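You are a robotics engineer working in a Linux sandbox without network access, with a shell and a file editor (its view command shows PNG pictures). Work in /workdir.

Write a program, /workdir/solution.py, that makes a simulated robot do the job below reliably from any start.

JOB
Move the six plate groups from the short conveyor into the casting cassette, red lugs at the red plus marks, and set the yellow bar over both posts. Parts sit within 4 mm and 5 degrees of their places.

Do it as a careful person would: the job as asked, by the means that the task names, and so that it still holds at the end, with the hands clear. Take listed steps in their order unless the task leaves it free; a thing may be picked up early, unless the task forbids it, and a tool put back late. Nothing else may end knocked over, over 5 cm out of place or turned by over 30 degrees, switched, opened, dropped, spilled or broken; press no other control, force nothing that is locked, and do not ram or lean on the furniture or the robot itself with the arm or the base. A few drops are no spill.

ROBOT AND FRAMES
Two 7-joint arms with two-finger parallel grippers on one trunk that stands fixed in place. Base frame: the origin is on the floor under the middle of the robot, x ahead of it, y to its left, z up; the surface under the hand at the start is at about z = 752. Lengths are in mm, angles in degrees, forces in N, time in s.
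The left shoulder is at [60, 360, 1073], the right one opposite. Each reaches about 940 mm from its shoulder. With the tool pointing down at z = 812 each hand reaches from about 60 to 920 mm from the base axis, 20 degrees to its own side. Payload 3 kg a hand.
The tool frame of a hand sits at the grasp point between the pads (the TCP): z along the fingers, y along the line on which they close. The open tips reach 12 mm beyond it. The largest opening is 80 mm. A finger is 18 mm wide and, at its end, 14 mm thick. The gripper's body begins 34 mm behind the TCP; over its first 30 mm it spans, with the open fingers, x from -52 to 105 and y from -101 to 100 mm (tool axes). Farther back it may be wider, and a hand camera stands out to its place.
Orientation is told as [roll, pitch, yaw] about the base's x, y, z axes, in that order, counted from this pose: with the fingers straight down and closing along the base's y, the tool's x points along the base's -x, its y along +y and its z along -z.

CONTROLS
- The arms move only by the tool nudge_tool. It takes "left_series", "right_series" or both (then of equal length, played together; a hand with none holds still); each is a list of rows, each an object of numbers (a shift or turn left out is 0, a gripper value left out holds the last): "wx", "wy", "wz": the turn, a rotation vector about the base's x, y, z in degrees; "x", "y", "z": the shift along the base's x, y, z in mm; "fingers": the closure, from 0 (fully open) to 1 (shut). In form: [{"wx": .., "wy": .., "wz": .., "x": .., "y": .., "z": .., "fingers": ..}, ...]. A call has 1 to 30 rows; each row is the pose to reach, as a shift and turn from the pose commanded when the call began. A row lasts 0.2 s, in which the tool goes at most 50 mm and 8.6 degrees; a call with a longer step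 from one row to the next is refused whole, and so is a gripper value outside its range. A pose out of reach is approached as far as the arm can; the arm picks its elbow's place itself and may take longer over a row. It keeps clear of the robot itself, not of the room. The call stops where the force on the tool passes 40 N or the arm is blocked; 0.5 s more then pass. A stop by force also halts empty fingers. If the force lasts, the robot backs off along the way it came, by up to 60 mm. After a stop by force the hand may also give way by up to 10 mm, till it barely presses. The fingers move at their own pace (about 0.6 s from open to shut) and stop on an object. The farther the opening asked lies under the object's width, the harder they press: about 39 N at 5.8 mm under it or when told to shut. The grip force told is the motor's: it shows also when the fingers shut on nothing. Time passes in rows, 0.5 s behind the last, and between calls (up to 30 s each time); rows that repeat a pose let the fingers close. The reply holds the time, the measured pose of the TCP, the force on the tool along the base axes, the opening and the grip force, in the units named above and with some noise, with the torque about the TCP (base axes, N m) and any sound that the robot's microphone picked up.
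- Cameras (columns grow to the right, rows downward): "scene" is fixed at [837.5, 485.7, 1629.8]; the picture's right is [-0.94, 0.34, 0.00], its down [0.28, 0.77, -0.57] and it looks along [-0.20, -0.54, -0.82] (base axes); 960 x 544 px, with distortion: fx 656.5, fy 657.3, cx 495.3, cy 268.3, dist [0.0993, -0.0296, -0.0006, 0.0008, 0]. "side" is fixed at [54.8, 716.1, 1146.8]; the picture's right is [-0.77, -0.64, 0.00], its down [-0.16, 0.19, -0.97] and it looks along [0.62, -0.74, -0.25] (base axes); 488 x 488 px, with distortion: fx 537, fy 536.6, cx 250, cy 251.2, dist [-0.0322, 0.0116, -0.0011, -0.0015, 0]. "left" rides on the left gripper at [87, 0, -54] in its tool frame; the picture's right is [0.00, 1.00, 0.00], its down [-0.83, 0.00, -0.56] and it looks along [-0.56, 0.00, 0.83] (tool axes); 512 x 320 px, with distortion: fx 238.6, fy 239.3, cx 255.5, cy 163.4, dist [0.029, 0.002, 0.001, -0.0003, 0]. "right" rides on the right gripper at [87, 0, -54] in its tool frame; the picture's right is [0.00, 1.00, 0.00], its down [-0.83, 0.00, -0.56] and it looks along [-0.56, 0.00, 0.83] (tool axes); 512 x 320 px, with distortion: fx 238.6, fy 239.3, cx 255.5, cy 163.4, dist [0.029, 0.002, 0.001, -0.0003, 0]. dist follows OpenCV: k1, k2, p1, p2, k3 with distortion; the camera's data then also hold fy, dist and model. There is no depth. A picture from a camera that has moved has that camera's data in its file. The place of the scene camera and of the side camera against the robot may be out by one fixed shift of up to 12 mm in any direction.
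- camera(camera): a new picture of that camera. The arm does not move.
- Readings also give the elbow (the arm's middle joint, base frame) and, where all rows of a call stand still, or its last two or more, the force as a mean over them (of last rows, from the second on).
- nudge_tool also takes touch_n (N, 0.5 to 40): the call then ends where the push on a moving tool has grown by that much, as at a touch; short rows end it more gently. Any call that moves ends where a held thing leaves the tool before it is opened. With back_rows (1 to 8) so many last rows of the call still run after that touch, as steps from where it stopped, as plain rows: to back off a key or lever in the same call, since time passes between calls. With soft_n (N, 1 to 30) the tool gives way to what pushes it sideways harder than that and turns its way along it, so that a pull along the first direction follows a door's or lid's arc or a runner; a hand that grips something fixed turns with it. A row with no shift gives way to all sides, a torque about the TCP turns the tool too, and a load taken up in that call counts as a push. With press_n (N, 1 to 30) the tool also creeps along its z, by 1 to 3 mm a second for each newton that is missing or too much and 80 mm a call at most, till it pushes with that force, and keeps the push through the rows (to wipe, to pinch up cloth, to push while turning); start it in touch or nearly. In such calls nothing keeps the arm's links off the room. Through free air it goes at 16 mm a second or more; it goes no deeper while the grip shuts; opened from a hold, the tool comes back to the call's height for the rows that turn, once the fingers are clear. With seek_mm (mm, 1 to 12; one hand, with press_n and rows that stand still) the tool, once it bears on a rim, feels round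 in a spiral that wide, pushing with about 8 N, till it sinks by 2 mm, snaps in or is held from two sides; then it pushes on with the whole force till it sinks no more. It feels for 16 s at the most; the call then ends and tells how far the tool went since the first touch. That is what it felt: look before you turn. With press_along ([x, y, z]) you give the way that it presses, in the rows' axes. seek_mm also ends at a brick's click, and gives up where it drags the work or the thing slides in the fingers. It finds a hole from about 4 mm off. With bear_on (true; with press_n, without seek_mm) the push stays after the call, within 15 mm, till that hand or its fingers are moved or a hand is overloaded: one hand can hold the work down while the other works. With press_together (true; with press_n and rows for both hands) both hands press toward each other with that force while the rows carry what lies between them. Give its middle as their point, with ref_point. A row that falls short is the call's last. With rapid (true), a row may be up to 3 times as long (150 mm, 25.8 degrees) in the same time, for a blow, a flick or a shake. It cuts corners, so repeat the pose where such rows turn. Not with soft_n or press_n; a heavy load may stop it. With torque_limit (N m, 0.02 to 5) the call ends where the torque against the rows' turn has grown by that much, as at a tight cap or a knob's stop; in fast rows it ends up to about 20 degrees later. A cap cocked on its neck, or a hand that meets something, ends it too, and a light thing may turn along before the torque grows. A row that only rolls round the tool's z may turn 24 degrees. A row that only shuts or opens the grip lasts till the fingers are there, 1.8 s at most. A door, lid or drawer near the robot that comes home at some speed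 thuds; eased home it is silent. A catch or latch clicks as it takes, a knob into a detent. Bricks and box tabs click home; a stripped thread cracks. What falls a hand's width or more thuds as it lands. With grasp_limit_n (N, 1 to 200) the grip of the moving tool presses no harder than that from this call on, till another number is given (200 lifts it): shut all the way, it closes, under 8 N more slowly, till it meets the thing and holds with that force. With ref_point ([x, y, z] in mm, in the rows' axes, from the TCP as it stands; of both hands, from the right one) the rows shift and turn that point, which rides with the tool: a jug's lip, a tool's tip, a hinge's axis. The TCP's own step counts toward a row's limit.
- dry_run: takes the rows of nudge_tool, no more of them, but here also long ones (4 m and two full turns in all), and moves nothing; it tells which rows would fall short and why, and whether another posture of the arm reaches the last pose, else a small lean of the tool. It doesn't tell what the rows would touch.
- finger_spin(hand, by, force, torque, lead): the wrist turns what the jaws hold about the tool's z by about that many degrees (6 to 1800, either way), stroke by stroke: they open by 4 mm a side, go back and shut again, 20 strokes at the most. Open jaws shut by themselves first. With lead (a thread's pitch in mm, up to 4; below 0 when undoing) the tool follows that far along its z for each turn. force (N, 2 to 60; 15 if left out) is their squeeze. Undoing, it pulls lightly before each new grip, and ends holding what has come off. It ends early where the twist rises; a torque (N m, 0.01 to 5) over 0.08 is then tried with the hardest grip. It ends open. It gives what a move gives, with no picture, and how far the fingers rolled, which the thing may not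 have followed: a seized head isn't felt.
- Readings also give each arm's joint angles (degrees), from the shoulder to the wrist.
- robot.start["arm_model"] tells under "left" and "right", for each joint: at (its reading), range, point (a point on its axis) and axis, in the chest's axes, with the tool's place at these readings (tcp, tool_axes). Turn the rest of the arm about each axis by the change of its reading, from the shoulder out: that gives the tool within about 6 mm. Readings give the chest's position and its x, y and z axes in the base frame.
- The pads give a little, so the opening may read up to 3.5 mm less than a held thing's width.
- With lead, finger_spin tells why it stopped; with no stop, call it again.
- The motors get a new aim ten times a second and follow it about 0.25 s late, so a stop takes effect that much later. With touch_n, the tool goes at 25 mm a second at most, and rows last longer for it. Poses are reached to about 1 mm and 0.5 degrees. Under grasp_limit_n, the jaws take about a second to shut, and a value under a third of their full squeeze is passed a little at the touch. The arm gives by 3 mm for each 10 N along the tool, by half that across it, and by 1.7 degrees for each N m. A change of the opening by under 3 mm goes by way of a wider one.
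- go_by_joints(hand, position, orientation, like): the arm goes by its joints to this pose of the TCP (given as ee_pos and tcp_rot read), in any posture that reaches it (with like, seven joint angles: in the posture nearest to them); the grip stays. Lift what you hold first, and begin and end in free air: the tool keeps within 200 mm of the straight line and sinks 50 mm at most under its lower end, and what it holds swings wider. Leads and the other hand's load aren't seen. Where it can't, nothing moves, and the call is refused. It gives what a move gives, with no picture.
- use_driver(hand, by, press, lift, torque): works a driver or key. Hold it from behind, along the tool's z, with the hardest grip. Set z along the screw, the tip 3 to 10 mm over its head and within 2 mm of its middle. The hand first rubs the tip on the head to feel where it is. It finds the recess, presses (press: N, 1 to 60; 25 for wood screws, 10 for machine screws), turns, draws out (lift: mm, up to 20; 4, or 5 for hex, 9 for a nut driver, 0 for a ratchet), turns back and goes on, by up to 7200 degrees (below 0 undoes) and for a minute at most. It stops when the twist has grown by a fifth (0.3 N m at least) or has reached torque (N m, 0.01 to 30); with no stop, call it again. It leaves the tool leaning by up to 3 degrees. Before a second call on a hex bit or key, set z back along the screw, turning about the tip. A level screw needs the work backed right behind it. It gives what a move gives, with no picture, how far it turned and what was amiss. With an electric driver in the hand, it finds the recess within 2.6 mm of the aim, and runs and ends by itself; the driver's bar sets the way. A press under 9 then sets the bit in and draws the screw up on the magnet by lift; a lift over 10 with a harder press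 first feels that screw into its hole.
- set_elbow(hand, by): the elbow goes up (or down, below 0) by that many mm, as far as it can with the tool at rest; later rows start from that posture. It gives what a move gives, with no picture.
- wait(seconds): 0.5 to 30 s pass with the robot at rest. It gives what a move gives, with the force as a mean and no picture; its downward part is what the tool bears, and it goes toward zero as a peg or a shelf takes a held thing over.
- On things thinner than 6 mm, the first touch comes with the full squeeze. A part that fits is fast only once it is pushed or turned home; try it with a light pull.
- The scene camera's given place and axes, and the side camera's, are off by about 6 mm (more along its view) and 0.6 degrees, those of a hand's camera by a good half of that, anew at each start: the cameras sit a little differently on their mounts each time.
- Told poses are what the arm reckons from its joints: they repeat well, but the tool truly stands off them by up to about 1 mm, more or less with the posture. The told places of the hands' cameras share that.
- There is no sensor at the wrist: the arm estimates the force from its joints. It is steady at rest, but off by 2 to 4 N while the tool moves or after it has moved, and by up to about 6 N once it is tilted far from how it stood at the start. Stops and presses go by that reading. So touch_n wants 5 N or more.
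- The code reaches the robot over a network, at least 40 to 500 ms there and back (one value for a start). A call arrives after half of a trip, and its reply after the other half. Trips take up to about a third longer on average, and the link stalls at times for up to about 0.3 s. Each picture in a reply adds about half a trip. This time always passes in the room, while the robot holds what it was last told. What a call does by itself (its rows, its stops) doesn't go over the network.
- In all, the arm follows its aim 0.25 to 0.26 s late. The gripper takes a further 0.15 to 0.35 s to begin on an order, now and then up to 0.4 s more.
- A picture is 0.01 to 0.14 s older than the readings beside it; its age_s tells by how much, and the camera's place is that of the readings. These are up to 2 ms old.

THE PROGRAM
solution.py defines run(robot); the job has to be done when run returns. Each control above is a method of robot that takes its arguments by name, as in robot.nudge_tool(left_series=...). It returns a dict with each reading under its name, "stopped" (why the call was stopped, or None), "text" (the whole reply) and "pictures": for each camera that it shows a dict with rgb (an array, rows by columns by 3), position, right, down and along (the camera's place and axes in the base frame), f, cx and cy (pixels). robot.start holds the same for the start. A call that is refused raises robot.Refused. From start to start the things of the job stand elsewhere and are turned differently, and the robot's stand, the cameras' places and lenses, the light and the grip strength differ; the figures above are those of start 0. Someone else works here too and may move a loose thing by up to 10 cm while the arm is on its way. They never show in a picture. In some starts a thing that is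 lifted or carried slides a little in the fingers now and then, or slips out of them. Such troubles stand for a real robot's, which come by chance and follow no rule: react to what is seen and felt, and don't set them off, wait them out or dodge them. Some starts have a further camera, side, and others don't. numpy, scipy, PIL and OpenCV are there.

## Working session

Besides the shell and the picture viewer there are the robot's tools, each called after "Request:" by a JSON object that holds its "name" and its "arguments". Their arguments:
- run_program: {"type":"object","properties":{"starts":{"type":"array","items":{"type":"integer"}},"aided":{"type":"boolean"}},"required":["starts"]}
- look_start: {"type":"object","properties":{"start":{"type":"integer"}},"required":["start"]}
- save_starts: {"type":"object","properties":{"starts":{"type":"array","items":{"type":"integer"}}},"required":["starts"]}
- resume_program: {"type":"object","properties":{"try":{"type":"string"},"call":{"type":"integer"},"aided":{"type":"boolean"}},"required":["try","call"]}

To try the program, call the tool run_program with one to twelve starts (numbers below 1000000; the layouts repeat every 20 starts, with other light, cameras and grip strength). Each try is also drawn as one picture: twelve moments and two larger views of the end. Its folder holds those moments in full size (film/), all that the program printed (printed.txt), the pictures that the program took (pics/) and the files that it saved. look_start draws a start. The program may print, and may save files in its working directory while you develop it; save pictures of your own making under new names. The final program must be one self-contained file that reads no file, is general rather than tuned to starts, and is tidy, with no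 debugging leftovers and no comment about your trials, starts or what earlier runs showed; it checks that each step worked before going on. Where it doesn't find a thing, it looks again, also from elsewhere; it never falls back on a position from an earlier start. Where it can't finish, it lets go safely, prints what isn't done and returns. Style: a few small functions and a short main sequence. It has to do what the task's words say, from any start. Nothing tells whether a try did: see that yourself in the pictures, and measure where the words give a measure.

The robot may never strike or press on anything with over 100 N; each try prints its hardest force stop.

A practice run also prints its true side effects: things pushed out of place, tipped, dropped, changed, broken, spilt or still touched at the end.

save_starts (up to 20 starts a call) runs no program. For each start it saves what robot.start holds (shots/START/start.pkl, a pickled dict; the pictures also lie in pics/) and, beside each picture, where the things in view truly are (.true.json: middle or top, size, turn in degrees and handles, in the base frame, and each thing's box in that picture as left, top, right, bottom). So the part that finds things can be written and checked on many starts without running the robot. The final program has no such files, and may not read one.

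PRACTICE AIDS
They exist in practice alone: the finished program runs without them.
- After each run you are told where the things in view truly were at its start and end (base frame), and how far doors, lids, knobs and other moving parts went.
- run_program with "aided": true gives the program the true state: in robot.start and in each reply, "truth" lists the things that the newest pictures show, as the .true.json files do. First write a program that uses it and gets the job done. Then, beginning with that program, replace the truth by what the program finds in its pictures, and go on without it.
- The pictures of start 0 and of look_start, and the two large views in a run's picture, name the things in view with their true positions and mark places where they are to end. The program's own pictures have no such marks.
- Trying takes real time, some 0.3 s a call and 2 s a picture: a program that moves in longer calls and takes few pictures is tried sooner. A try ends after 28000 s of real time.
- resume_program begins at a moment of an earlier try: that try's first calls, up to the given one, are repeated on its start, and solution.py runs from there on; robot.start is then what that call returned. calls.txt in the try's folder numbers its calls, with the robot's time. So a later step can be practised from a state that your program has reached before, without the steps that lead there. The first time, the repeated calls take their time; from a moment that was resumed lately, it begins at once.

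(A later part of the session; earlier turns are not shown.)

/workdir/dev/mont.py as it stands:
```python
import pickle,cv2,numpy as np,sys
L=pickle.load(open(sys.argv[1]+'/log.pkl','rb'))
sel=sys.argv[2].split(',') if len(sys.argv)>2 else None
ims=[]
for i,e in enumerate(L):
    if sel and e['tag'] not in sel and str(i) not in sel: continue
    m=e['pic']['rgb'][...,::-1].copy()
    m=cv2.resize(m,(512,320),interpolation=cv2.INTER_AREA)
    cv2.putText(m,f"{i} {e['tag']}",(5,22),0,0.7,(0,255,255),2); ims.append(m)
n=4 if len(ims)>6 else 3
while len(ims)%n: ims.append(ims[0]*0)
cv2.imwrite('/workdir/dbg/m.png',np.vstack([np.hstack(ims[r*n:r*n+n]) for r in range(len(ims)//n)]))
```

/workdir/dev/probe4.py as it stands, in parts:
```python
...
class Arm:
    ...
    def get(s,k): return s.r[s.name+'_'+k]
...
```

```bash
cd /workdir; echo == 4; sed -n '/^7[0-9]\./,$p' runs/008_start4/trace.txt | cut -c1-200 | head -24; echo == 9; awk '$1>155 && $1<166 || /truth/ && p {print} {p=($1>155&&$1<166)|| (/truth/&&p)}' runs/008_start9/trace.txt | cut -c1-200; echo == 11; awk '{if($1!="truth")p=($1>219&&$1<256)} p' runs/008_start11/trace.txt | cut -c1-200; echo == 8; awk '{if($1!="truth")p=($1>85&&$1<98)} p' runs/008_start8/trace.txt | cut -c1-200; grep -n "40 N" runs/008_start8/calls.txt | cut -c1-600
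```

```text
== 4
72.0 right [670.0, -400.0, 1000.0, 0.0, 0.0, 0.0] err [-0.2, -0.7, -0.4, -0.1, 0.0, 0.0] F [-0.4, -0.7, 0.2] gap 60.1 0.0  
74.0 right [715.0, -400.0, 919.0, 0.0, 0.0, 0.0] err [-0.5, -0.1, -0.3, -0.1, 0.0, 0.1] F [0.0, -0.8, 2.0] gap 60.1 0.1  
75.5 right [715.0, -400.0, 919.0, 0.0, 0.0, 0.0] err [-0.8, -0.8, -0.2, -0.1, 0.0, 0.0] F [0.1, -2.1, 1.8] gap 38.0 22.7  
77.4 right [695.0, -400.0, 991.0, 0.0, 0.0, 0.0] err [-0.1, -0.9, -0.3, -0.1, 0.0, 0.0] F [0.2, -0.4, -14.1] gap 38.0 23.0  
      truth ('red-', (695.0, -400.0, 945.0), 0.0, 0)
79.3 right [615.0, -400.0, 1049.0, 0.0, 0.0, 0.0] err [-0.3, -0.3, -0.5, 0.0, 0.0, 0.0] F [-0.1, -0.4, -11.4] gap 38.0 23.4  
      truth ('red-', (615.0, -399.0, 1003.0), 0.0, 0)
81.4 right [525.0, -350.0, 1049.0, 0.0, 0.0, 0.0] err [-0.5, -0.1, -0.3, 0.0, 0.1, 0.0] F [0.6, -0.6, 0.0] gap 28.1 0.1  {'heard': 'thud'}
      truth ('red-', (534.0, -350.0, 850.0), 0.0, 9)
82.4 right [525.0, -350.0, 1049.0, 0.0, 0.0, 180.0] err [-0.9, -0.2, -0.3, -0.1, 0.2, -177.5] F [0.5, 0.1, -0.7] gap 0.0 18.1 stopped in row 3 (right hand): the held thing left the tool; the commanded
83.9 right [524.1, -350.2, 1100.0, -0.1, 0.2, 2.5] err [-0.1, -0.2, 0.1, 0.0, 0.0, 0.0] F [0.5, -0.2, -0.1] gap 60.1 0.0  
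88.2 left [515.0, 10.0, 1260.0, 0.0, 12.0, 0.0] err [-0.5, 0.2, -0.7, -0.1, -0.1, 0.2] F [-0.5, -1.1, 2.0] gap 80.1 0.0  
90.7 right [515.0, -310.0, 1260.0, 0.0, 12.0, 0.0] err [-0.3, -0.2, 0.3, -0.1, -0.1, 0.3] F [0.7, 0.0, 0.8] gap 60.1 0.1  
95.0 left [400.0, 520.0, 1180.0, 0.0, 0.0, 0.0] err [-0.6, 0.4, -0.1, -0.2, 0.1, -0.1] F [1.0, -1.2, -0.1] gap 80.1 0.1  
== 9
156.8 right [620.0, -50.0, 1000.0, 0.0, 0.0, 0.0] err [-0.6, 0.8, 0.4, -0.2, 0.3, 0.0] F [0.3, -0.6, -1.0] gap 60.1 0.0  
158.9 right [665.0, -50.0, 919.0, 0.0, 0.0, 0.0] err [-0.2, 0.2, 0.1, -0.2, 0.3, 0.0] F [-1.9, -0.5, 0.4] gap 60.1 0.0  
160.6 right [665.0, -50.0, 919.0, 0.0, 0.0, 0.0] err [-0.3, -0.1, 0.2, -0.1, 0.3, 0.0] F [-1.0, -1.4, -0.1] gap 37.8 28.9  
162.8 right [645.0, -50.0, 991.0, 0.0, 0.0, 0.0] err [-0.6, -0.1, 0.1, -0.2, 0.3, 0.0] F [0.1, 0.3, -1.1] gap 0.0 17.9 stopped in row 6 (right hand): the held thing left the tool; the commanded pose i
      truth ('red-', (658.0, -51.0, 873.0), 0.0, 0)
164.6 right [644.4, -50.1, 1100.0, -0.2, 0.3, 0.0] err [-0.3, 0.1, -0.2, -0.1, 0.1, 0.1] F [0.5, -0.2, -0.2] gap 60.5 0.0  
== 11
219.9 left [615.0, 150.0, 919.0, 0.0, 0.0, 0.0] err [-1.3, -0.1, -0.1, -0.1, 0.2, -0.2] F [-0.7, -2.7, 0.0] gap 60.1 0.0  
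221.7 left [615.0, 150.0, 919.0, 0.0, 0.0, 0.0] err [-1.4, -0.3, 0.1, 0.0, 0.2, -0.2] F [-1.6, -5.0, 0.2] gap 38.2 34.8  
      truth ('red-', (615.0, 150.0, 874.0), 0.0, 0)
223.4 left [595.0, 150.0, 991.0, 0.0, 0.0, 0.0] err [-0.1, 0.3, -0.8, 0.0, 0.3, -0.2] F [-0.9, -0.2, -11.9] gap 38.2 33.8  
      truth ('red-', (596.0, 150.0, 945.0), 0.0, 0)
225.4 left [515.0, 150.0, 1049.0, 0.0, 0.0, 0.0] err [-0.7, 0.3, -0.5, 0.0, 0.3, -0.2] F [1.0, -0.8, -12.5] gap 38.2 34.3  
      truth ('red-', (516.0, 150.0, 1003.0), 0.0, 0)
227.4 left [425.0, 100.0, 1049.0, 0.0, 0.0, 0.0] err [-1.0, -0.3, -0.4, 0.1, 0.3, -0.2] F [-0.4, 0.1, -12.8] gap 38.2 33.8  
      truth ('red-', (425.0, 100.0, 1003.0), 0.0, 0)
228.8 left [425.0, 100.0, 1049.0, 0.0, 0.0, 0.0] err [-0.8, -0.2, -0.5, 0.1, 0.3, -0.2] F [0.0, -0.1, -13.0] gap 38.2 33.9  
      truth ('red-', (426.0, 100.0, 1003.0), 0.0, 0)
231.7 left [425.0, 100.0, 946.0, 0.0, 0.0, 0.0] err [-1.0, 0.0, 0.0, 0.0, 0.2, -0.2] F [0.8, -0.8, 0.1] gap 0.0 25.2 stopped in row 7 (left hand): the held thing left the tool; the commanded pose is n
      truth ('red-', (425.0, 100.0, 827.0), 0.0, 0)
233.7 left [424.0, 100.0, 1100.0, 0.0, 0.2, -0.2] err [-0.3, -0.3, -0.2, 0.0, -0.1, 0.0] F [0.5, -1.4, -0.6] gap 60.5 0.1  
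236.4 left [415.0, 60.0, 1260.0, 0.0, 12.0, 0.0] err [0.4, 0.0, 0.0, 0.1, 0.0, 0.0] F [1.0, -1.7, -0.2] gap 60.5 0.0  
239.6 right [415.0, -260.0, 1260.0, 0.0, 12.0, 0.0] err [-0.4, 0.8, -0.4, 0.2, -0.1, 0.0] F [1.7, 0.6, -0.3] gap 50.0 0.1  
243.1 right [400.0, -520.0, 1180.0, 0.0, 0.0, 0.0] err [-0.9, 0.4, -0.2, 0.0, 0.1, 0.3] F [1.3, 0.5, 0.3] gap 50.0 0.1  
245.4 left [380.0, 100.0, 1000.0, 0.0, 0.0, 0.0] err [0.0, 0.1, -0.1, -0.2, 0.1, 0.2] F [-0.4, -0.2, -0.1] gap 60.5 0.1  
247.8 left [425.0, 100.0, 873.0, 0.0, 0.0, 0.0] err [-1.6, -0.2, 6.4, 0.2, 0.1, 0.4] F [2.1, -0.3, -1.1] gap 60.5 0.1 stopped in row 9 (left hand): the force on the tool passed its limit at 40 N (the 
249.4 left [423.4, 99.8, 879.4, 0.2, 0.1, 0.4] err [-0.1, 0.5, 0.0, -0.1, 0.0, 0.0] F [2.6, 0.0, -0.6] gap 38.2 33.9  
      truth ('red-', (425.0, 100.0, 828.0), 0.0, 0)
251.4 left [405.0, 100.0, 991.0, 0.0, 0.0, 0.0] err [-0.2, 0.2, -0.3, -0.1, 0.0, -0.2] F [0.3, -1.7, -13.1] gap 38.2 34.3  
      truth ('red-', (409.0, 100.0, 939.0), 0.0, 3)
253.6 left [515.0, 100.0, 1049.0, 0.0, 0.0, 0.0] err [0.4, -0.2, -0.1, -0.1, 0.0, -0.2] F [-0.6, -0.9, -12.6] gap 38.2 33.6  
      truth ('red-', (520.0, 100.0, 997.0), 0.0, 3)
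255.3 left [425.0, 100.0, 1049.0, 0.0, 0.0, 0.0] err [0.2, 0.2, -0.4, -0.1, 0.0, -0.2] F [-0.5, -1.7, -13.4] gap 38.2 33.9  
      truth ('red-', (430.0, 100.0, 996.0), 0.0, 3)
== 8
86.0 right [475.0, -250.0, 1049.0, 0.0, 0.0, 180.0] err [0.3, 0.0, -0.9, 0.2, 0.0, 0.2] F [-1.3, -1.7, -12.5] gap 37.9 38.8  
      truth ('red-', (476.0, -250.0, 1003.0), -180.0, 0)
87.9 right [475.0, -250.0, 946.0, 0.0, 0.0, 180.0] err [0.6, 0.0, -0.1, 0.2, 0.0, 0.2] F [0.2, -2.3, -11.8] gap 37.9 38.6  
      truth ('red-', (476.0, -250.0, 901.0), -180.0, 0)
91.8 right [475.0, -250.0, 882.0, 0.0, 0.0, 180.0] err [0.4, -0.3, 0.0, 0.2, 0.0, 0.2] F [0.7, -0.4, -12.5] gap 37.9 39.3  
      truth ('red-', (476.0, -250.0, 837.0), -180.0, 0)
92.6 right [475.0, -250.0, 882.0, 0.0, 0.0, 180.0] err [0.8, 0.3, -2.1, 0.1, 0.0, 0.0] F [0.1, -1.1, -0.3] gap 38.2 1.2 stopped in row 1 (right hand): the force on the tool passed its limit at 40 N (t
      truth ('red-', (475.0, -250.0, 827.0), -180.0, 0)
94.4 right [475.8, -249.7, 1000.0, 0.1, 0.0, 180.0] err [-1.2, 0.1, -0.5, 0.0, 0.0, 0.1] F [1.1, -3.3, 0.4] gap 38.1 0.0  
      truth ('red-', (475.0, -249.0, 827.0), -180.0, 0)
```

```bash
cd /workdir; python dev/mont.py runs/008_start9 over,calib,lost,lostover,held,badover
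```

```text
(no output)
```

View /workdir/dbg/m.png

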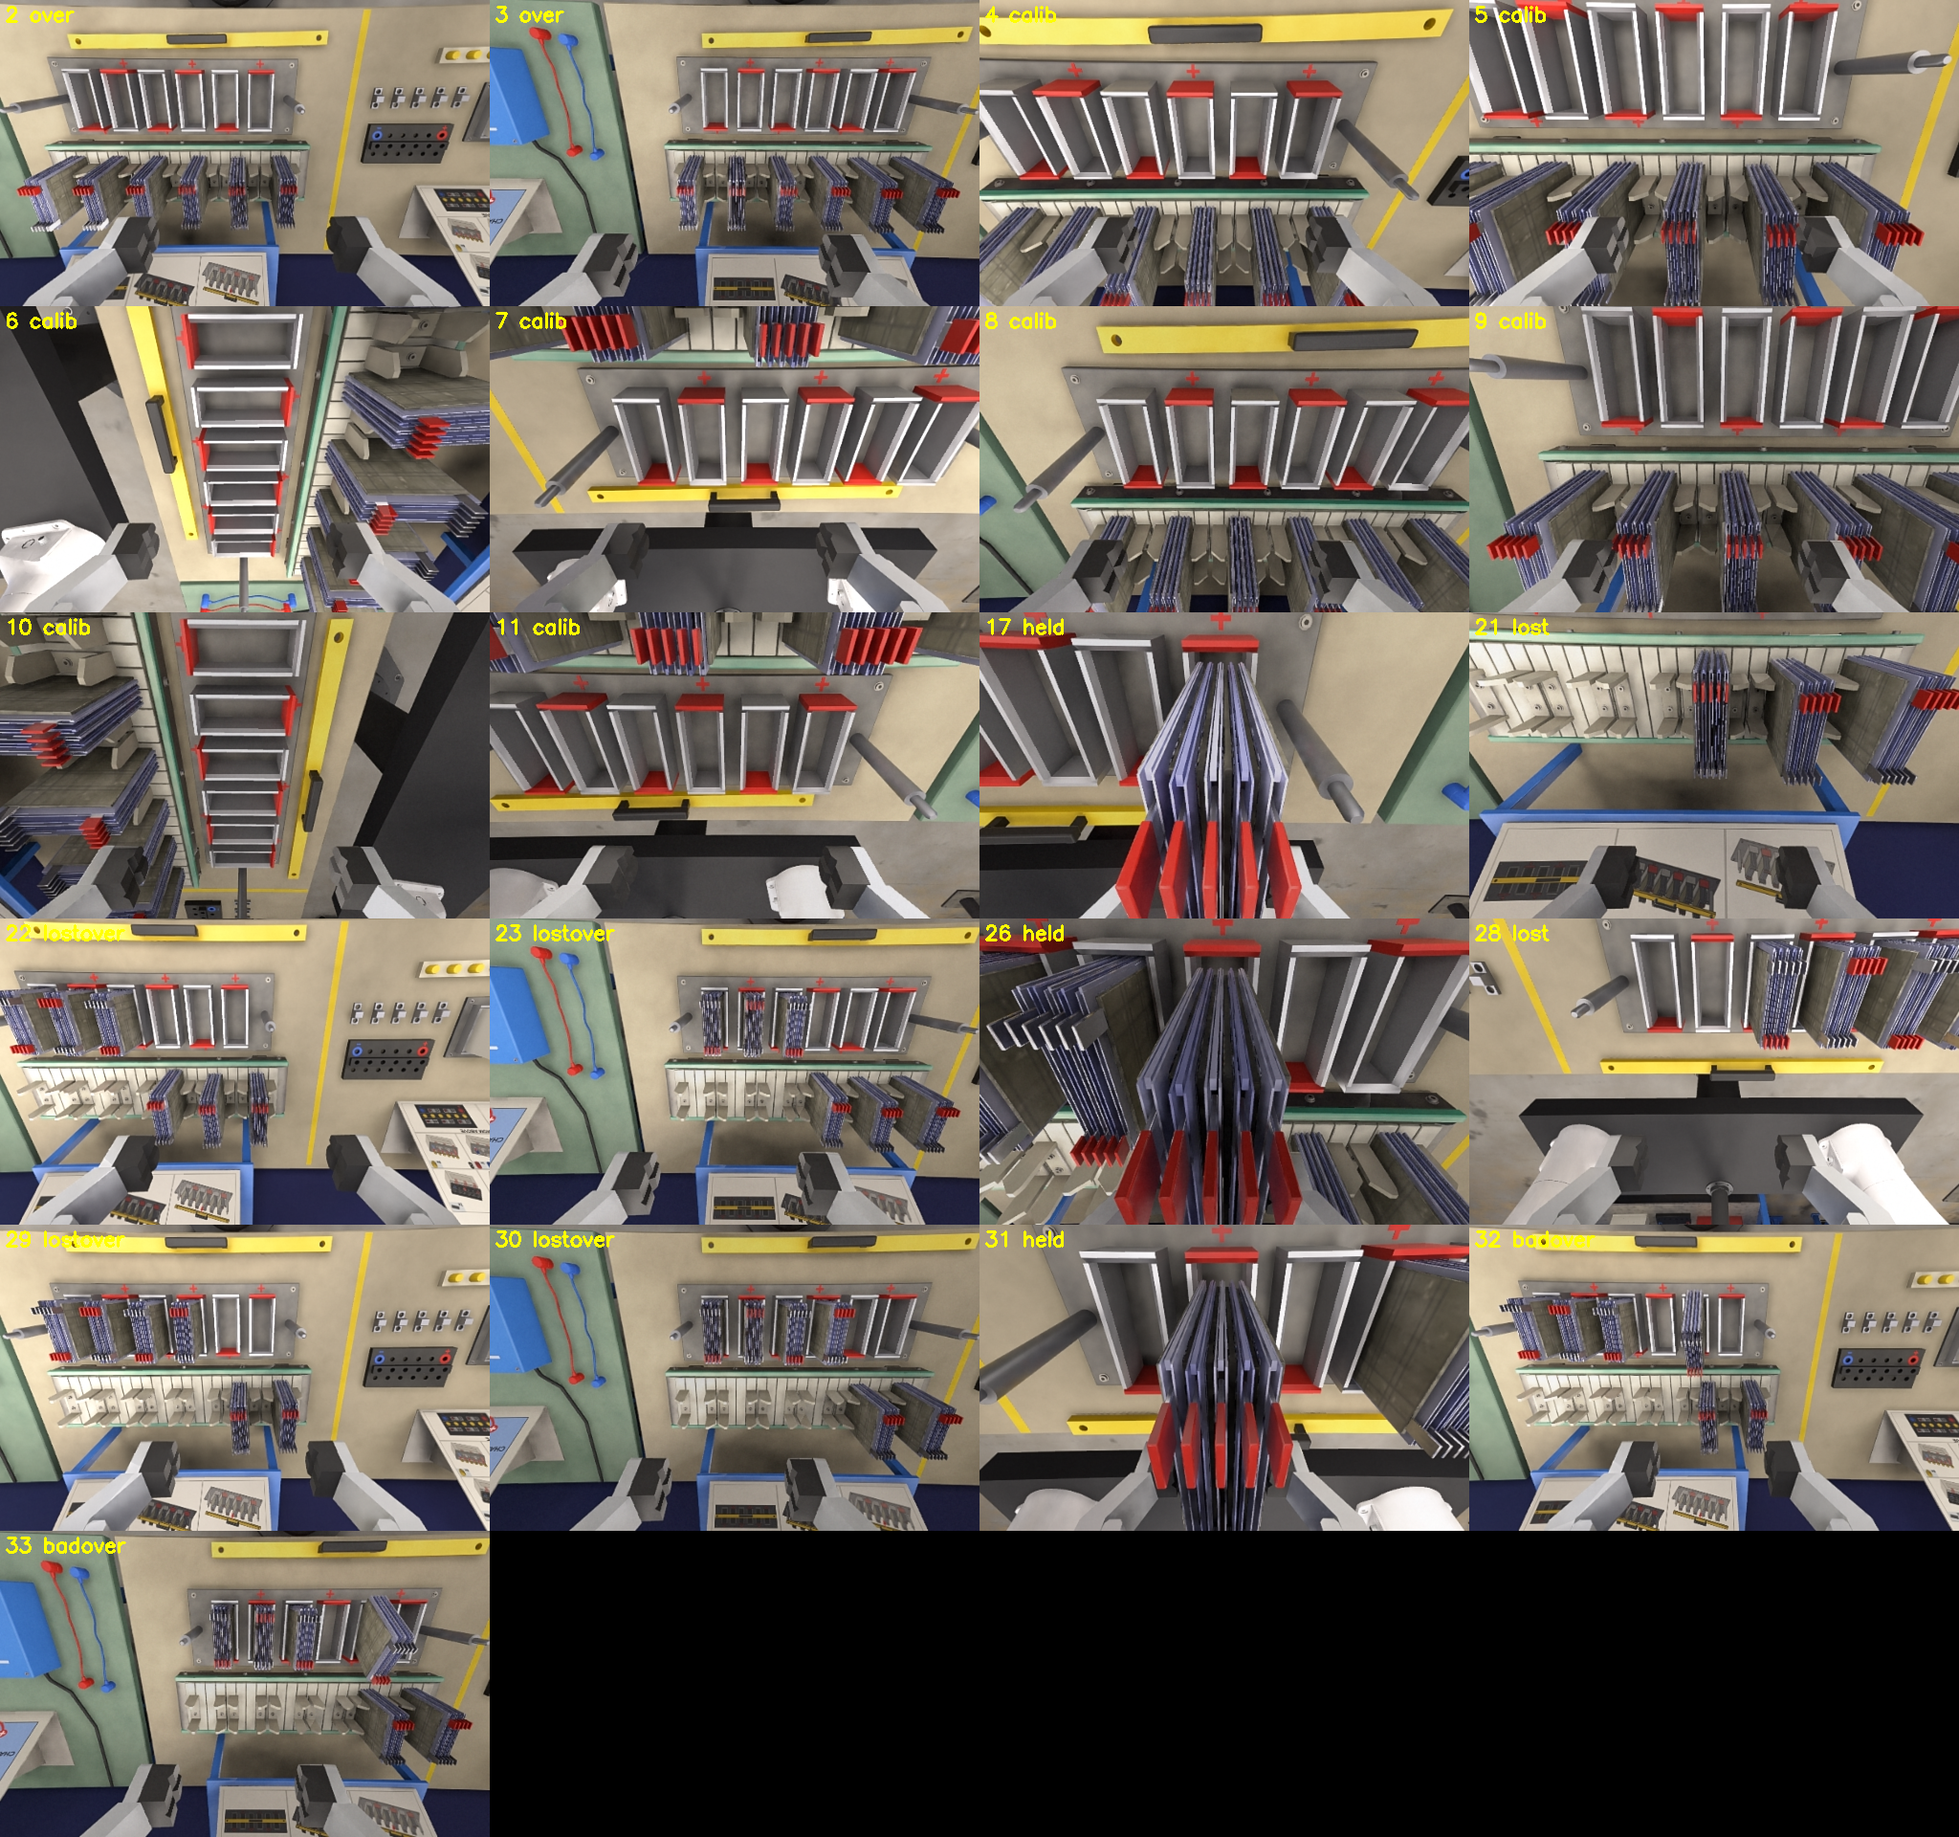

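```bash
cd /workdir; python dev/mont.py runs/008_start8 shiftlook,shiftpre,shiftshut,full,barlook,barpre,barshut,barheld,end,survey
```

```text
(no output)
```

View /workdir/dbg/m.png

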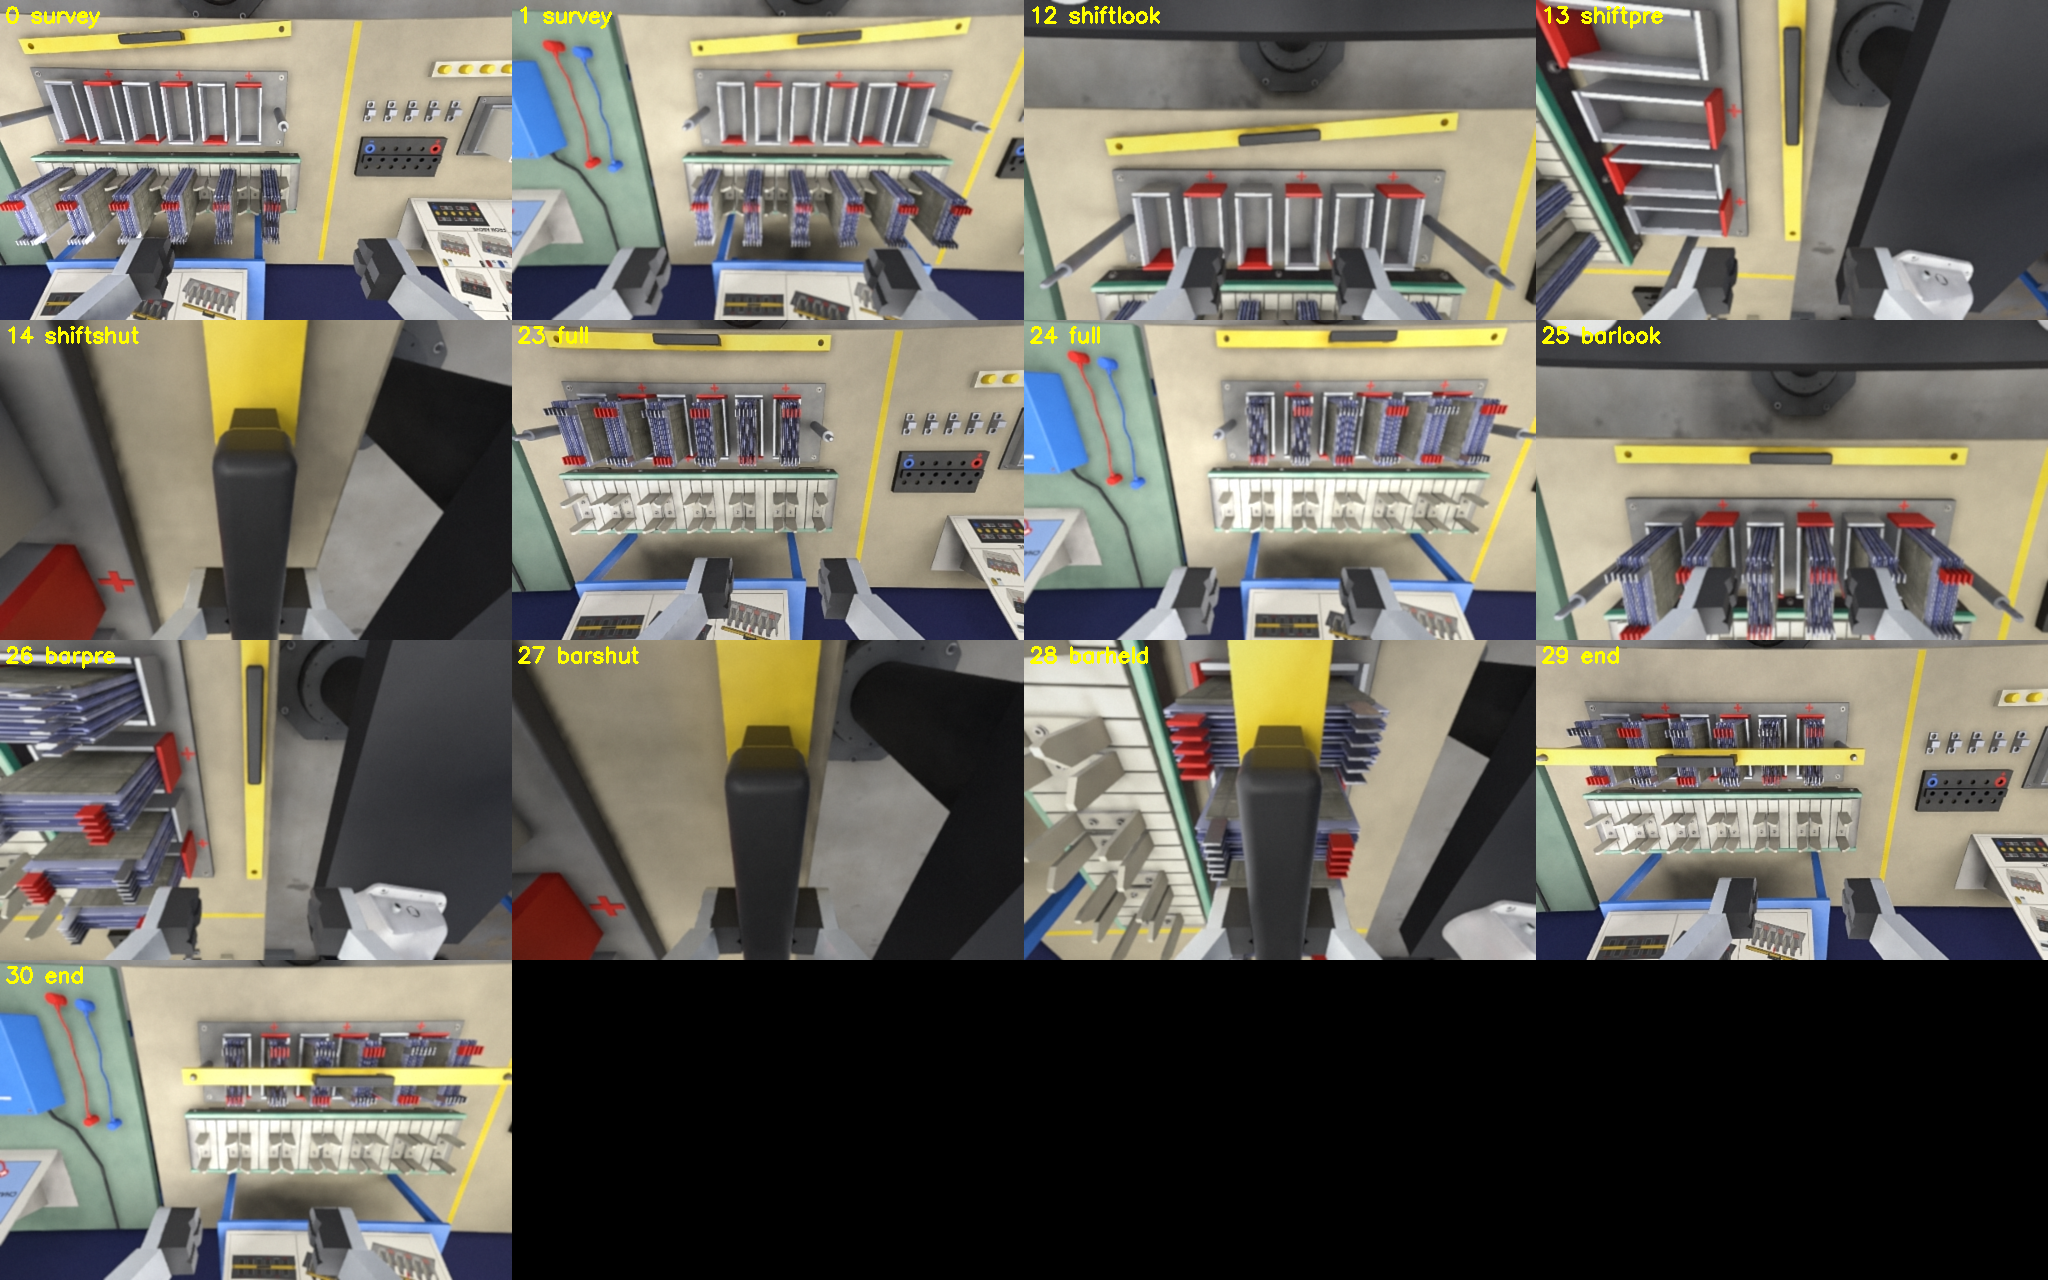

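```bash
cd /workdir; cat > dev/vis.py <<'E'
import cv2
import numpy as np
from scipy import ndimage
from scipy.optimize import least_squares
from scipy.spatial.transform import Rotation

PITCH, MARK_X, WALL_TOP = 80, 81.3, 50
X, Y, Z, ROLL, TILT, YAW = range(6)

def frame(x=0, y=0, z=0, roll=0, pitch=0, yaw=0):
    pose = np.eye(4)
    pose[:3, :3] = Rotation.from_euler("xyz", [roll, pitch, yaw], degrees=True).as_matrix()
    pose[:3, 3] = x, y, z
    return pose

def numbers(pose):
    return np.r_[pose[:3, 3], Rotation.from_matrix(pose[:3, :3]).as_euler("xyz", degrees=True)]

def apply(pose, points):
    return np.asarray(points, float) @ pose[:3, :3].T + pose[:3, 3]

inv = np.linalg.inv

class View:
    def __init__(self, picture, mount):
        self.told = np.eye(4)
        self.told[:3] = np.transpose([picture[k] for k in ("right", "down", "along", "position")])
        self.pose = self.told @ mount
        self.focal = np.array([picture["f"], picture.get("fy", picture["f"])])
        self.centre = np.array([picture["cx"], picture["cy"]])
        self.dist = np.array(picture.get("dist", np.zeros(5)), float)
        r, g, b = np.moveaxis(picture["rgb"].astype(np.float32), 2, 0)
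        light = (r + g + b) / 3 + 20
        self.rgb = picture["rgb"]
        self.chroma = {"red": r - g, "yellow": g - b}
        self.hue = {"red": (r - np.maximum(g, b)) / light, "yellow": (np.minimum(r, g) - b) / light,
                    "blue": (b - np.maximum(r, g)) / light}
        lens = np.vstack([np.c_[np.diag(self.focal), self.centre], [0, 0, 1]])
        grid = np.indices(r.shape, float)[::-1].reshape(2, -1).T
        self.rays = np.c_[cv2.undistortPoints(grid[:, None], lens, self.dist)[:, 0], np.ones(r.size)].astype(np.float32)

    def pixels(self, points):
        seen = apply(inv(self.pose), points)
        x, y = np.moveaxis(np.clip(seen[..., :2] / np.maximum(seen[..., 2:], 1), -2, 2), -1, 0)
        k1, k2, p1, p2, k3 = self.dist
        r = x * x + y * y
        gain = 1 + r * (k1 + r * (k2 + r * k3)) + 2 * (p1 * y + p2 * x)
        return np.stack([x * gain + p2 * r, y * gain + p1 * r], -1) * self.focal + self.centre

    def sample(self, colour, points):
        return ndimage.map_coordinates(self.hue[colour], np.moveaxis(self.pixels(points), -1, 0)[::-1], order=1)

def plane(half_x, half_y, step):
    x, y = np.meshgrid(np.arange(-half_x, half_x + .1, step), np.arange(-half_y, half_y + .1, step), indexing="ij")
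    return np.stack([x, y, 0 * x], -1)

def box_faces(view, pose, boxes, rays, blur):
    """How much of each ray's blurred pixel the visible faces of each box cover: [axis, box, ray]."""
    camera = (inv(pose) @ view.pose).astype(np.float32)
    rays = camera[:3, :3] @ rays.T * np.float32(0.85 * view.focal[0] / blur)
    ends = (boxes - camera[:3, 3]).astype(np.float32)
    level = np.clip(0, ends[:, 0], ends[:, 1])
    def stripe(a, u):
        h, e = level[:, a, None, None], ends[:, :, u, None]
        side = np.tanh((rays[u] * h - rays[a] * e) * (np.sign(h) / np.hypot(h, e + 1e-3)))
        return np.maximum(side[:, 0] - side[:, 1], 0) / 2
    return np.array([stripe(a, a - 1) * stripe(a, a - 2) for a in range(3)])

def render(view, pose, model, rays, blur):
    colour, boxes, lit = model
    faces = box_faces(view, pose, boxes, rays, blur)
    away = np.linalg.norm(apply(pose, boxes.mean(1)) - view.pose[:3, 3], axis=1)
    picture = np.zeros((3, len(rays)), np.float32)
    for i in np.lexsort((-away, -lit)):
        picture = picture * (1 - faces[:, i].sum(0)) + faces[:, i] * lit[i]
    return picture

def fit(views, model, guess, free, scales=(5, 2, 0.7, 0), dbg=None):
    colour, boxes, lit = model
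    pivot = frame(*boxes[lit > 0].mean((0, 1)))
    pose, match = guess, 0
    for scale in scales:
        data = []
        for view in views:
            extra = scale * view.focal[0] / np.linalg.norm((pose @ pivot)[:3, 3] - view.pose[:3, 3])
            hull = np.array([[boxes[lit > 0, 0].min(0) - 2 * scale - 4, boxes[lit > 0, 1].max(0) + 2 * scale + 4]])
            near = np.flatnonzero(box_faces(view, pose, hull, view.rays, 0.5).sum((0, 1)) > 0.5)
            near = np.random.default_rng(0).permutation(near)[:1500 if scale else 6000]
            if len(near) > 50:
                seen = ndimage.gaussian_filter(view.chroma[colour], extra).ravel()[near]
                data.append((view, view.rays[near], np.hypot(extra, 1), (seen - seen.mean()) / (seen.std() + 1), near))
        if not data:
            return guess, 0
        def moved(step):
            change = np.zeros(6)
            change[list(free)] = step
            return pose @ pivot @ frame(*change) @ inv(pivot)
        def misfit(step):
            parts = []
            for view, rays, blur, seen, _ in data:
                faces = render(view, moved(step), model, rays, blur)
                basis = np.vstack([faces if scale < 1 else faces.sum(0), np.ones(len(rays))]).T
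                parts.append(seen - basis @ np.linalg.lstsq(basis, seen, rcond=1e-3)[0])
            return np.concatenate(parts)
        step = np.zeros(len(free))
        for _ in range(8):
            error = misfit(step)
            slopes = np.array([(misfit(step + 0.1 * unit) - error) / 0.1 for unit in np.eye(len(free))])
            weighted = slopes / (1 + (error / 0.5) ** 2)
            stiff = np.where(np.array(free) < 3, 0.01, 0.01 + 0.1 * scale)
            change = np.linalg.solve(weighted @ slopes.T + np.diag(stiff), -weighted @ error - stiff * step)
            step += change / max(1, np.abs(change).max() / (scale + 2))
            if np.abs(change).max() < 0.03 + scale / 20:
                break
        error = misfit(step)
        pose, match = moved(step), 1 - np.mean(error ** 2)
    if dbg is not None: dbg.append((data, error))
    return pose, match

def lugs(x0=-50, x1=-36, z0=137, z1=151, pitch=7.3, thick=3):
    return ("red", np.array([[[x0, i * pitch - thick / 2, z0], [x1, i * pitch + thick / 2, z1]] for i in range(-2, 3)], float), np.ones(5))

def best_match(picture, shape, yaws, step):
    found = []
    for yaw in yaws:
        kernel = shape(yaw).astype(np.float32)
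        score = cv2.filter2D(picture.astype(np.float32), -1, kernel / kernel.clip(0).sum(), borderType=cv2.BORDER_CONSTANT)
        found.append((score.max(), np.unravel_index(score.argmax(), score.shape), yaw))
    return max(found)

def rough_cassette(views, height=752):
    spots = plane(350, 600, 3) + (550, 0, height + WALL_TOP)
    red = np.min([view.sample("red", spots) for view in views], 0).clip(0, 0.7).astype(np.float32)
    found = []
    for yaw in range(-30, 31, 2):
        x, y, _ = np.moveaxis(apply(frame(yaw=-yaw), plane(210, 270, 3)), 2, 0)
        walls = (abs(abs(x) - 64) < 5) & (abs(y % PITCH - PITCH / 2) < 27) & (abs(y) < 3 * PITCH)
        kernel = walls * np.sign(x) * (-1) ** (y // PITCH) / walls.sum()
        score = cv2.filter2D(red, -1, kernel, borderType=cv2.BORDER_CONSTANT)
        best = np.unravel_index(abs(score).argmax(), score.shape)
        found.append((abs(score[best]), *spots[best][:2], yaw, np.sign(score[best])))
    score, x, y, yaw, polarity = max(found)
    return frame(x, y, height, yaw=yaw), polarity * (-1.) ** np.arange(-3, 3), score

def find_mark(view, mark):
    spots = plane(22, 22, 0.5)
    x, y = abs(plane(12, 12, 0.5)[..., :2]).T
    cross = ndimage.gaussian_filter(np.float32((np.minimum(x, y) < 2.3) & (np.maximum(x, y) < 9.3)), 2)
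    score = cv2.matchTemplate(view.sample("red", apply(mark, spots)), cross, cv2.TM_CCOEFF_NORMED)
    peak = np.maximum(score - score.max() + 0.1, 0)
    if score.max() < 0.85 or peak[[0, -1]].any() or peak[:, [0, -1]].any():
        return None
    return view.pixels(apply(mark, [*(np.array(ndimage.center_of_mass(peak)) * 0.5 - 10), 0]))

def calibrate(views, cassette, sides, verbose=False):
    marks = [(side * MARK_X, (i - 2.5) * PITCH, 0.5) for i, side in enumerate(sides)]
    seen = [(hand, view, mark, find_mark(view, cassette @ frame(*mark)))
            for hand, own in enumerate(views) for view in own for mark in marks]
    seen = [s for s in seen if s[3] is not None]
    def unpack(p):
        return cassette @ frame(*p[:3], yaw=p[3]), [frame(*p[4:10]), frame(*p[10:])]
    def misfit(p):
        pose, mounts = unpack(p)
        for hand, view, _, _ in seen:
            view.pose = view.told @ mounts[hand]
        errors = [view.pixels(apply(pose, mark)) - pixel for _, view, mark, pixel in seen]
        return np.r_[np.ravel(errors), 0.3 * p[4:] / np.tile([3, 3, 3, 0.5, 0.5, 0.5], 2)]
    result = least_squares(misfit, np.zeros(16), loss="soft_l1", f_scale=0.4)
    if verbose: print([[sum(s[1] is v for s in seen) for v in own] for own in views], np.abs(result.fun[:-12]).mean().round(2), np.abs(result.fun[:-12]).max().round(2), result.x[4:].round(2))
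    return unpack(result.x)
E
cat > dev/t1.py <<'E'
import pickle,sys,time; sys.path.insert(0,'/workdir/dev')
from vis import *
np.set_printoptions(suppress=True,linewidth=200)
out={}
for run in ['006_start0']+['008_start%d'%s for s in (4,8,9,10,11,12)]:
    L=pickle.load(open(f'/workdir/runs/{run}/log.pkl','rb')); t=time.time()
    c,sides,sc=rough_cassette([View(e['pic'],np.eye(4)) for e in L if e['tag']=='survey'])
    print(run,L[0].get('cassette'),numbers(c).round(1),sides,round(sc,2),round(time.time()-t,1))
    views=[[View(e['pic'],np.eye(4)) for e in L if e['tag'] in('calib','over') and e['cam']==h] for h in('left','right')]
    c,m=calibrate(views,c,sides,True); print('   ',numbers(c).round(2),round(time.time()-t,1))
    out[run]=(c,dict(left=m[0],right=m[1]),sides)
pickle.dump(out,open('/workdir/dev/cal.pkl','wb'))
E
python dev/t1.py
```

```text
006_start0 None [569.   0. 752.   0.   0.   0.] [ 1. -1.  1. -1.  1. -1.] 0.3 0.3
[[0, 3, 0, 0, 2], [2, 3, 0, 0, 2]] 0.16 1.09 [-0.37  1.06 -0.88 -0.12 -0.1   0.02  0.82 -0.92 -1.38 -0.28  0.04  0.74]
    [574.99   0.43 752.83   0.     0.    -0.12] 0.7
008_start4 (np.float64(525.0), np.float64(-150.0)) [ 521. -147.  752.    0.    0.    0.] [ 1. -1.  1. -1.  1. -1.] 0.3 0.2
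[[3, 3, 0, 0, 1], [2, 3, 0, 0, 3]] 0.04 0.11 [-2.06  3.35  0.8  -0.14 -0.38  0.19  1.73  0.15  1.87 -0.08 -0.26 -0.33]
    [ 525.32 -150.62  755.88    0.      0.     -0.17] 0.6
008_start8 (np.float64(475.0), np.float64(-50.0)) [473. -48. 752.   0.   0.   0.] [ 1. -1.  1. -1.  1. -1.] 0.31 0.2
[[2, 3, 0, 0, 3], [0, 3, 0, 0, 3]] 0.08 0.24 [-3.27  0.67 -3.74  0.1   0.08 -0.2   0.3  -0.88  3.94 -0.02  0.07 -0.4 ]
    [474.42 -50.81 754.59   0.     0.     0.06] 0.6
008_start9 (np.float64(475.0), np.float64(-100.0)) [ 473. -102.  752.    0.    0.    0.] [ 1. -1.  1. -1.  1. -1.] 0.32 0.3
[[3, 3, 0, 0, 2], [3, 3, 0, 0, 3]] 0.08 0.33 [ 0.81  2.7  -5.67 -0.11  0.15  0.22  2.77 -2.93  3.42 -0.27  0.08 -0.17]
    [ 474.62 -100.05  752.73    0.      0.     -0.08] 0.6
008_start10 (np.float64(475.0), np.float64(50.0)) [470.  45. 752.   0.   0.   0.] [ 1. -1.  1. -1.  1. -1.] 0.19 0.2
[[1, 3, 0, 0, 0], [0, 3, 0, 0, 3]] 0.03 0.07 [ 0.66  1.72  2.35 -0.45  0.12 -0.18  2.12 -0.73 -1.57  0.2   0.05 -0.17]
    [475.02  49.98 750.33   0.     0.    -0.13] 0.6
008_start11 (np.float64(425.0), np.float64(-100.0)) [422. -96. 752.   0.   0.   0.] [ 1. -1.  1. -1.  1. -1.] 0.3 0.3
[[1, 3, 0, 0, 3], [1, 3, 0, 0, 3]] 0.06 0.17 [ 2.65  1.01 -4.34 -0.26 -0.08  0.03 -0.02 -0.7   2.05 -0.37 -0.33 -0.09]
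    [424.89 -99.48 752.47   0.     0.    -0.3 ] 0.6
008_start12 (np.float64(575.0), np.float64(-150.0)) [ 572. -147.  752.    0.    0.    0.] [ 1. -1.  1. -1.  1. -1.] 0.28 0.3
[[0, 3, 0, 0, 3], [2, 3, 0, 0, 3]] 0.14 0.52 [-1.61  0.7   1.91 -0.21 -0.18  0.58  0.07  2.98  1.43  0.   -0.24  0.23]
    [ 575.77 -149.65  755.68    0.      0.     -0.19] 0.6
```

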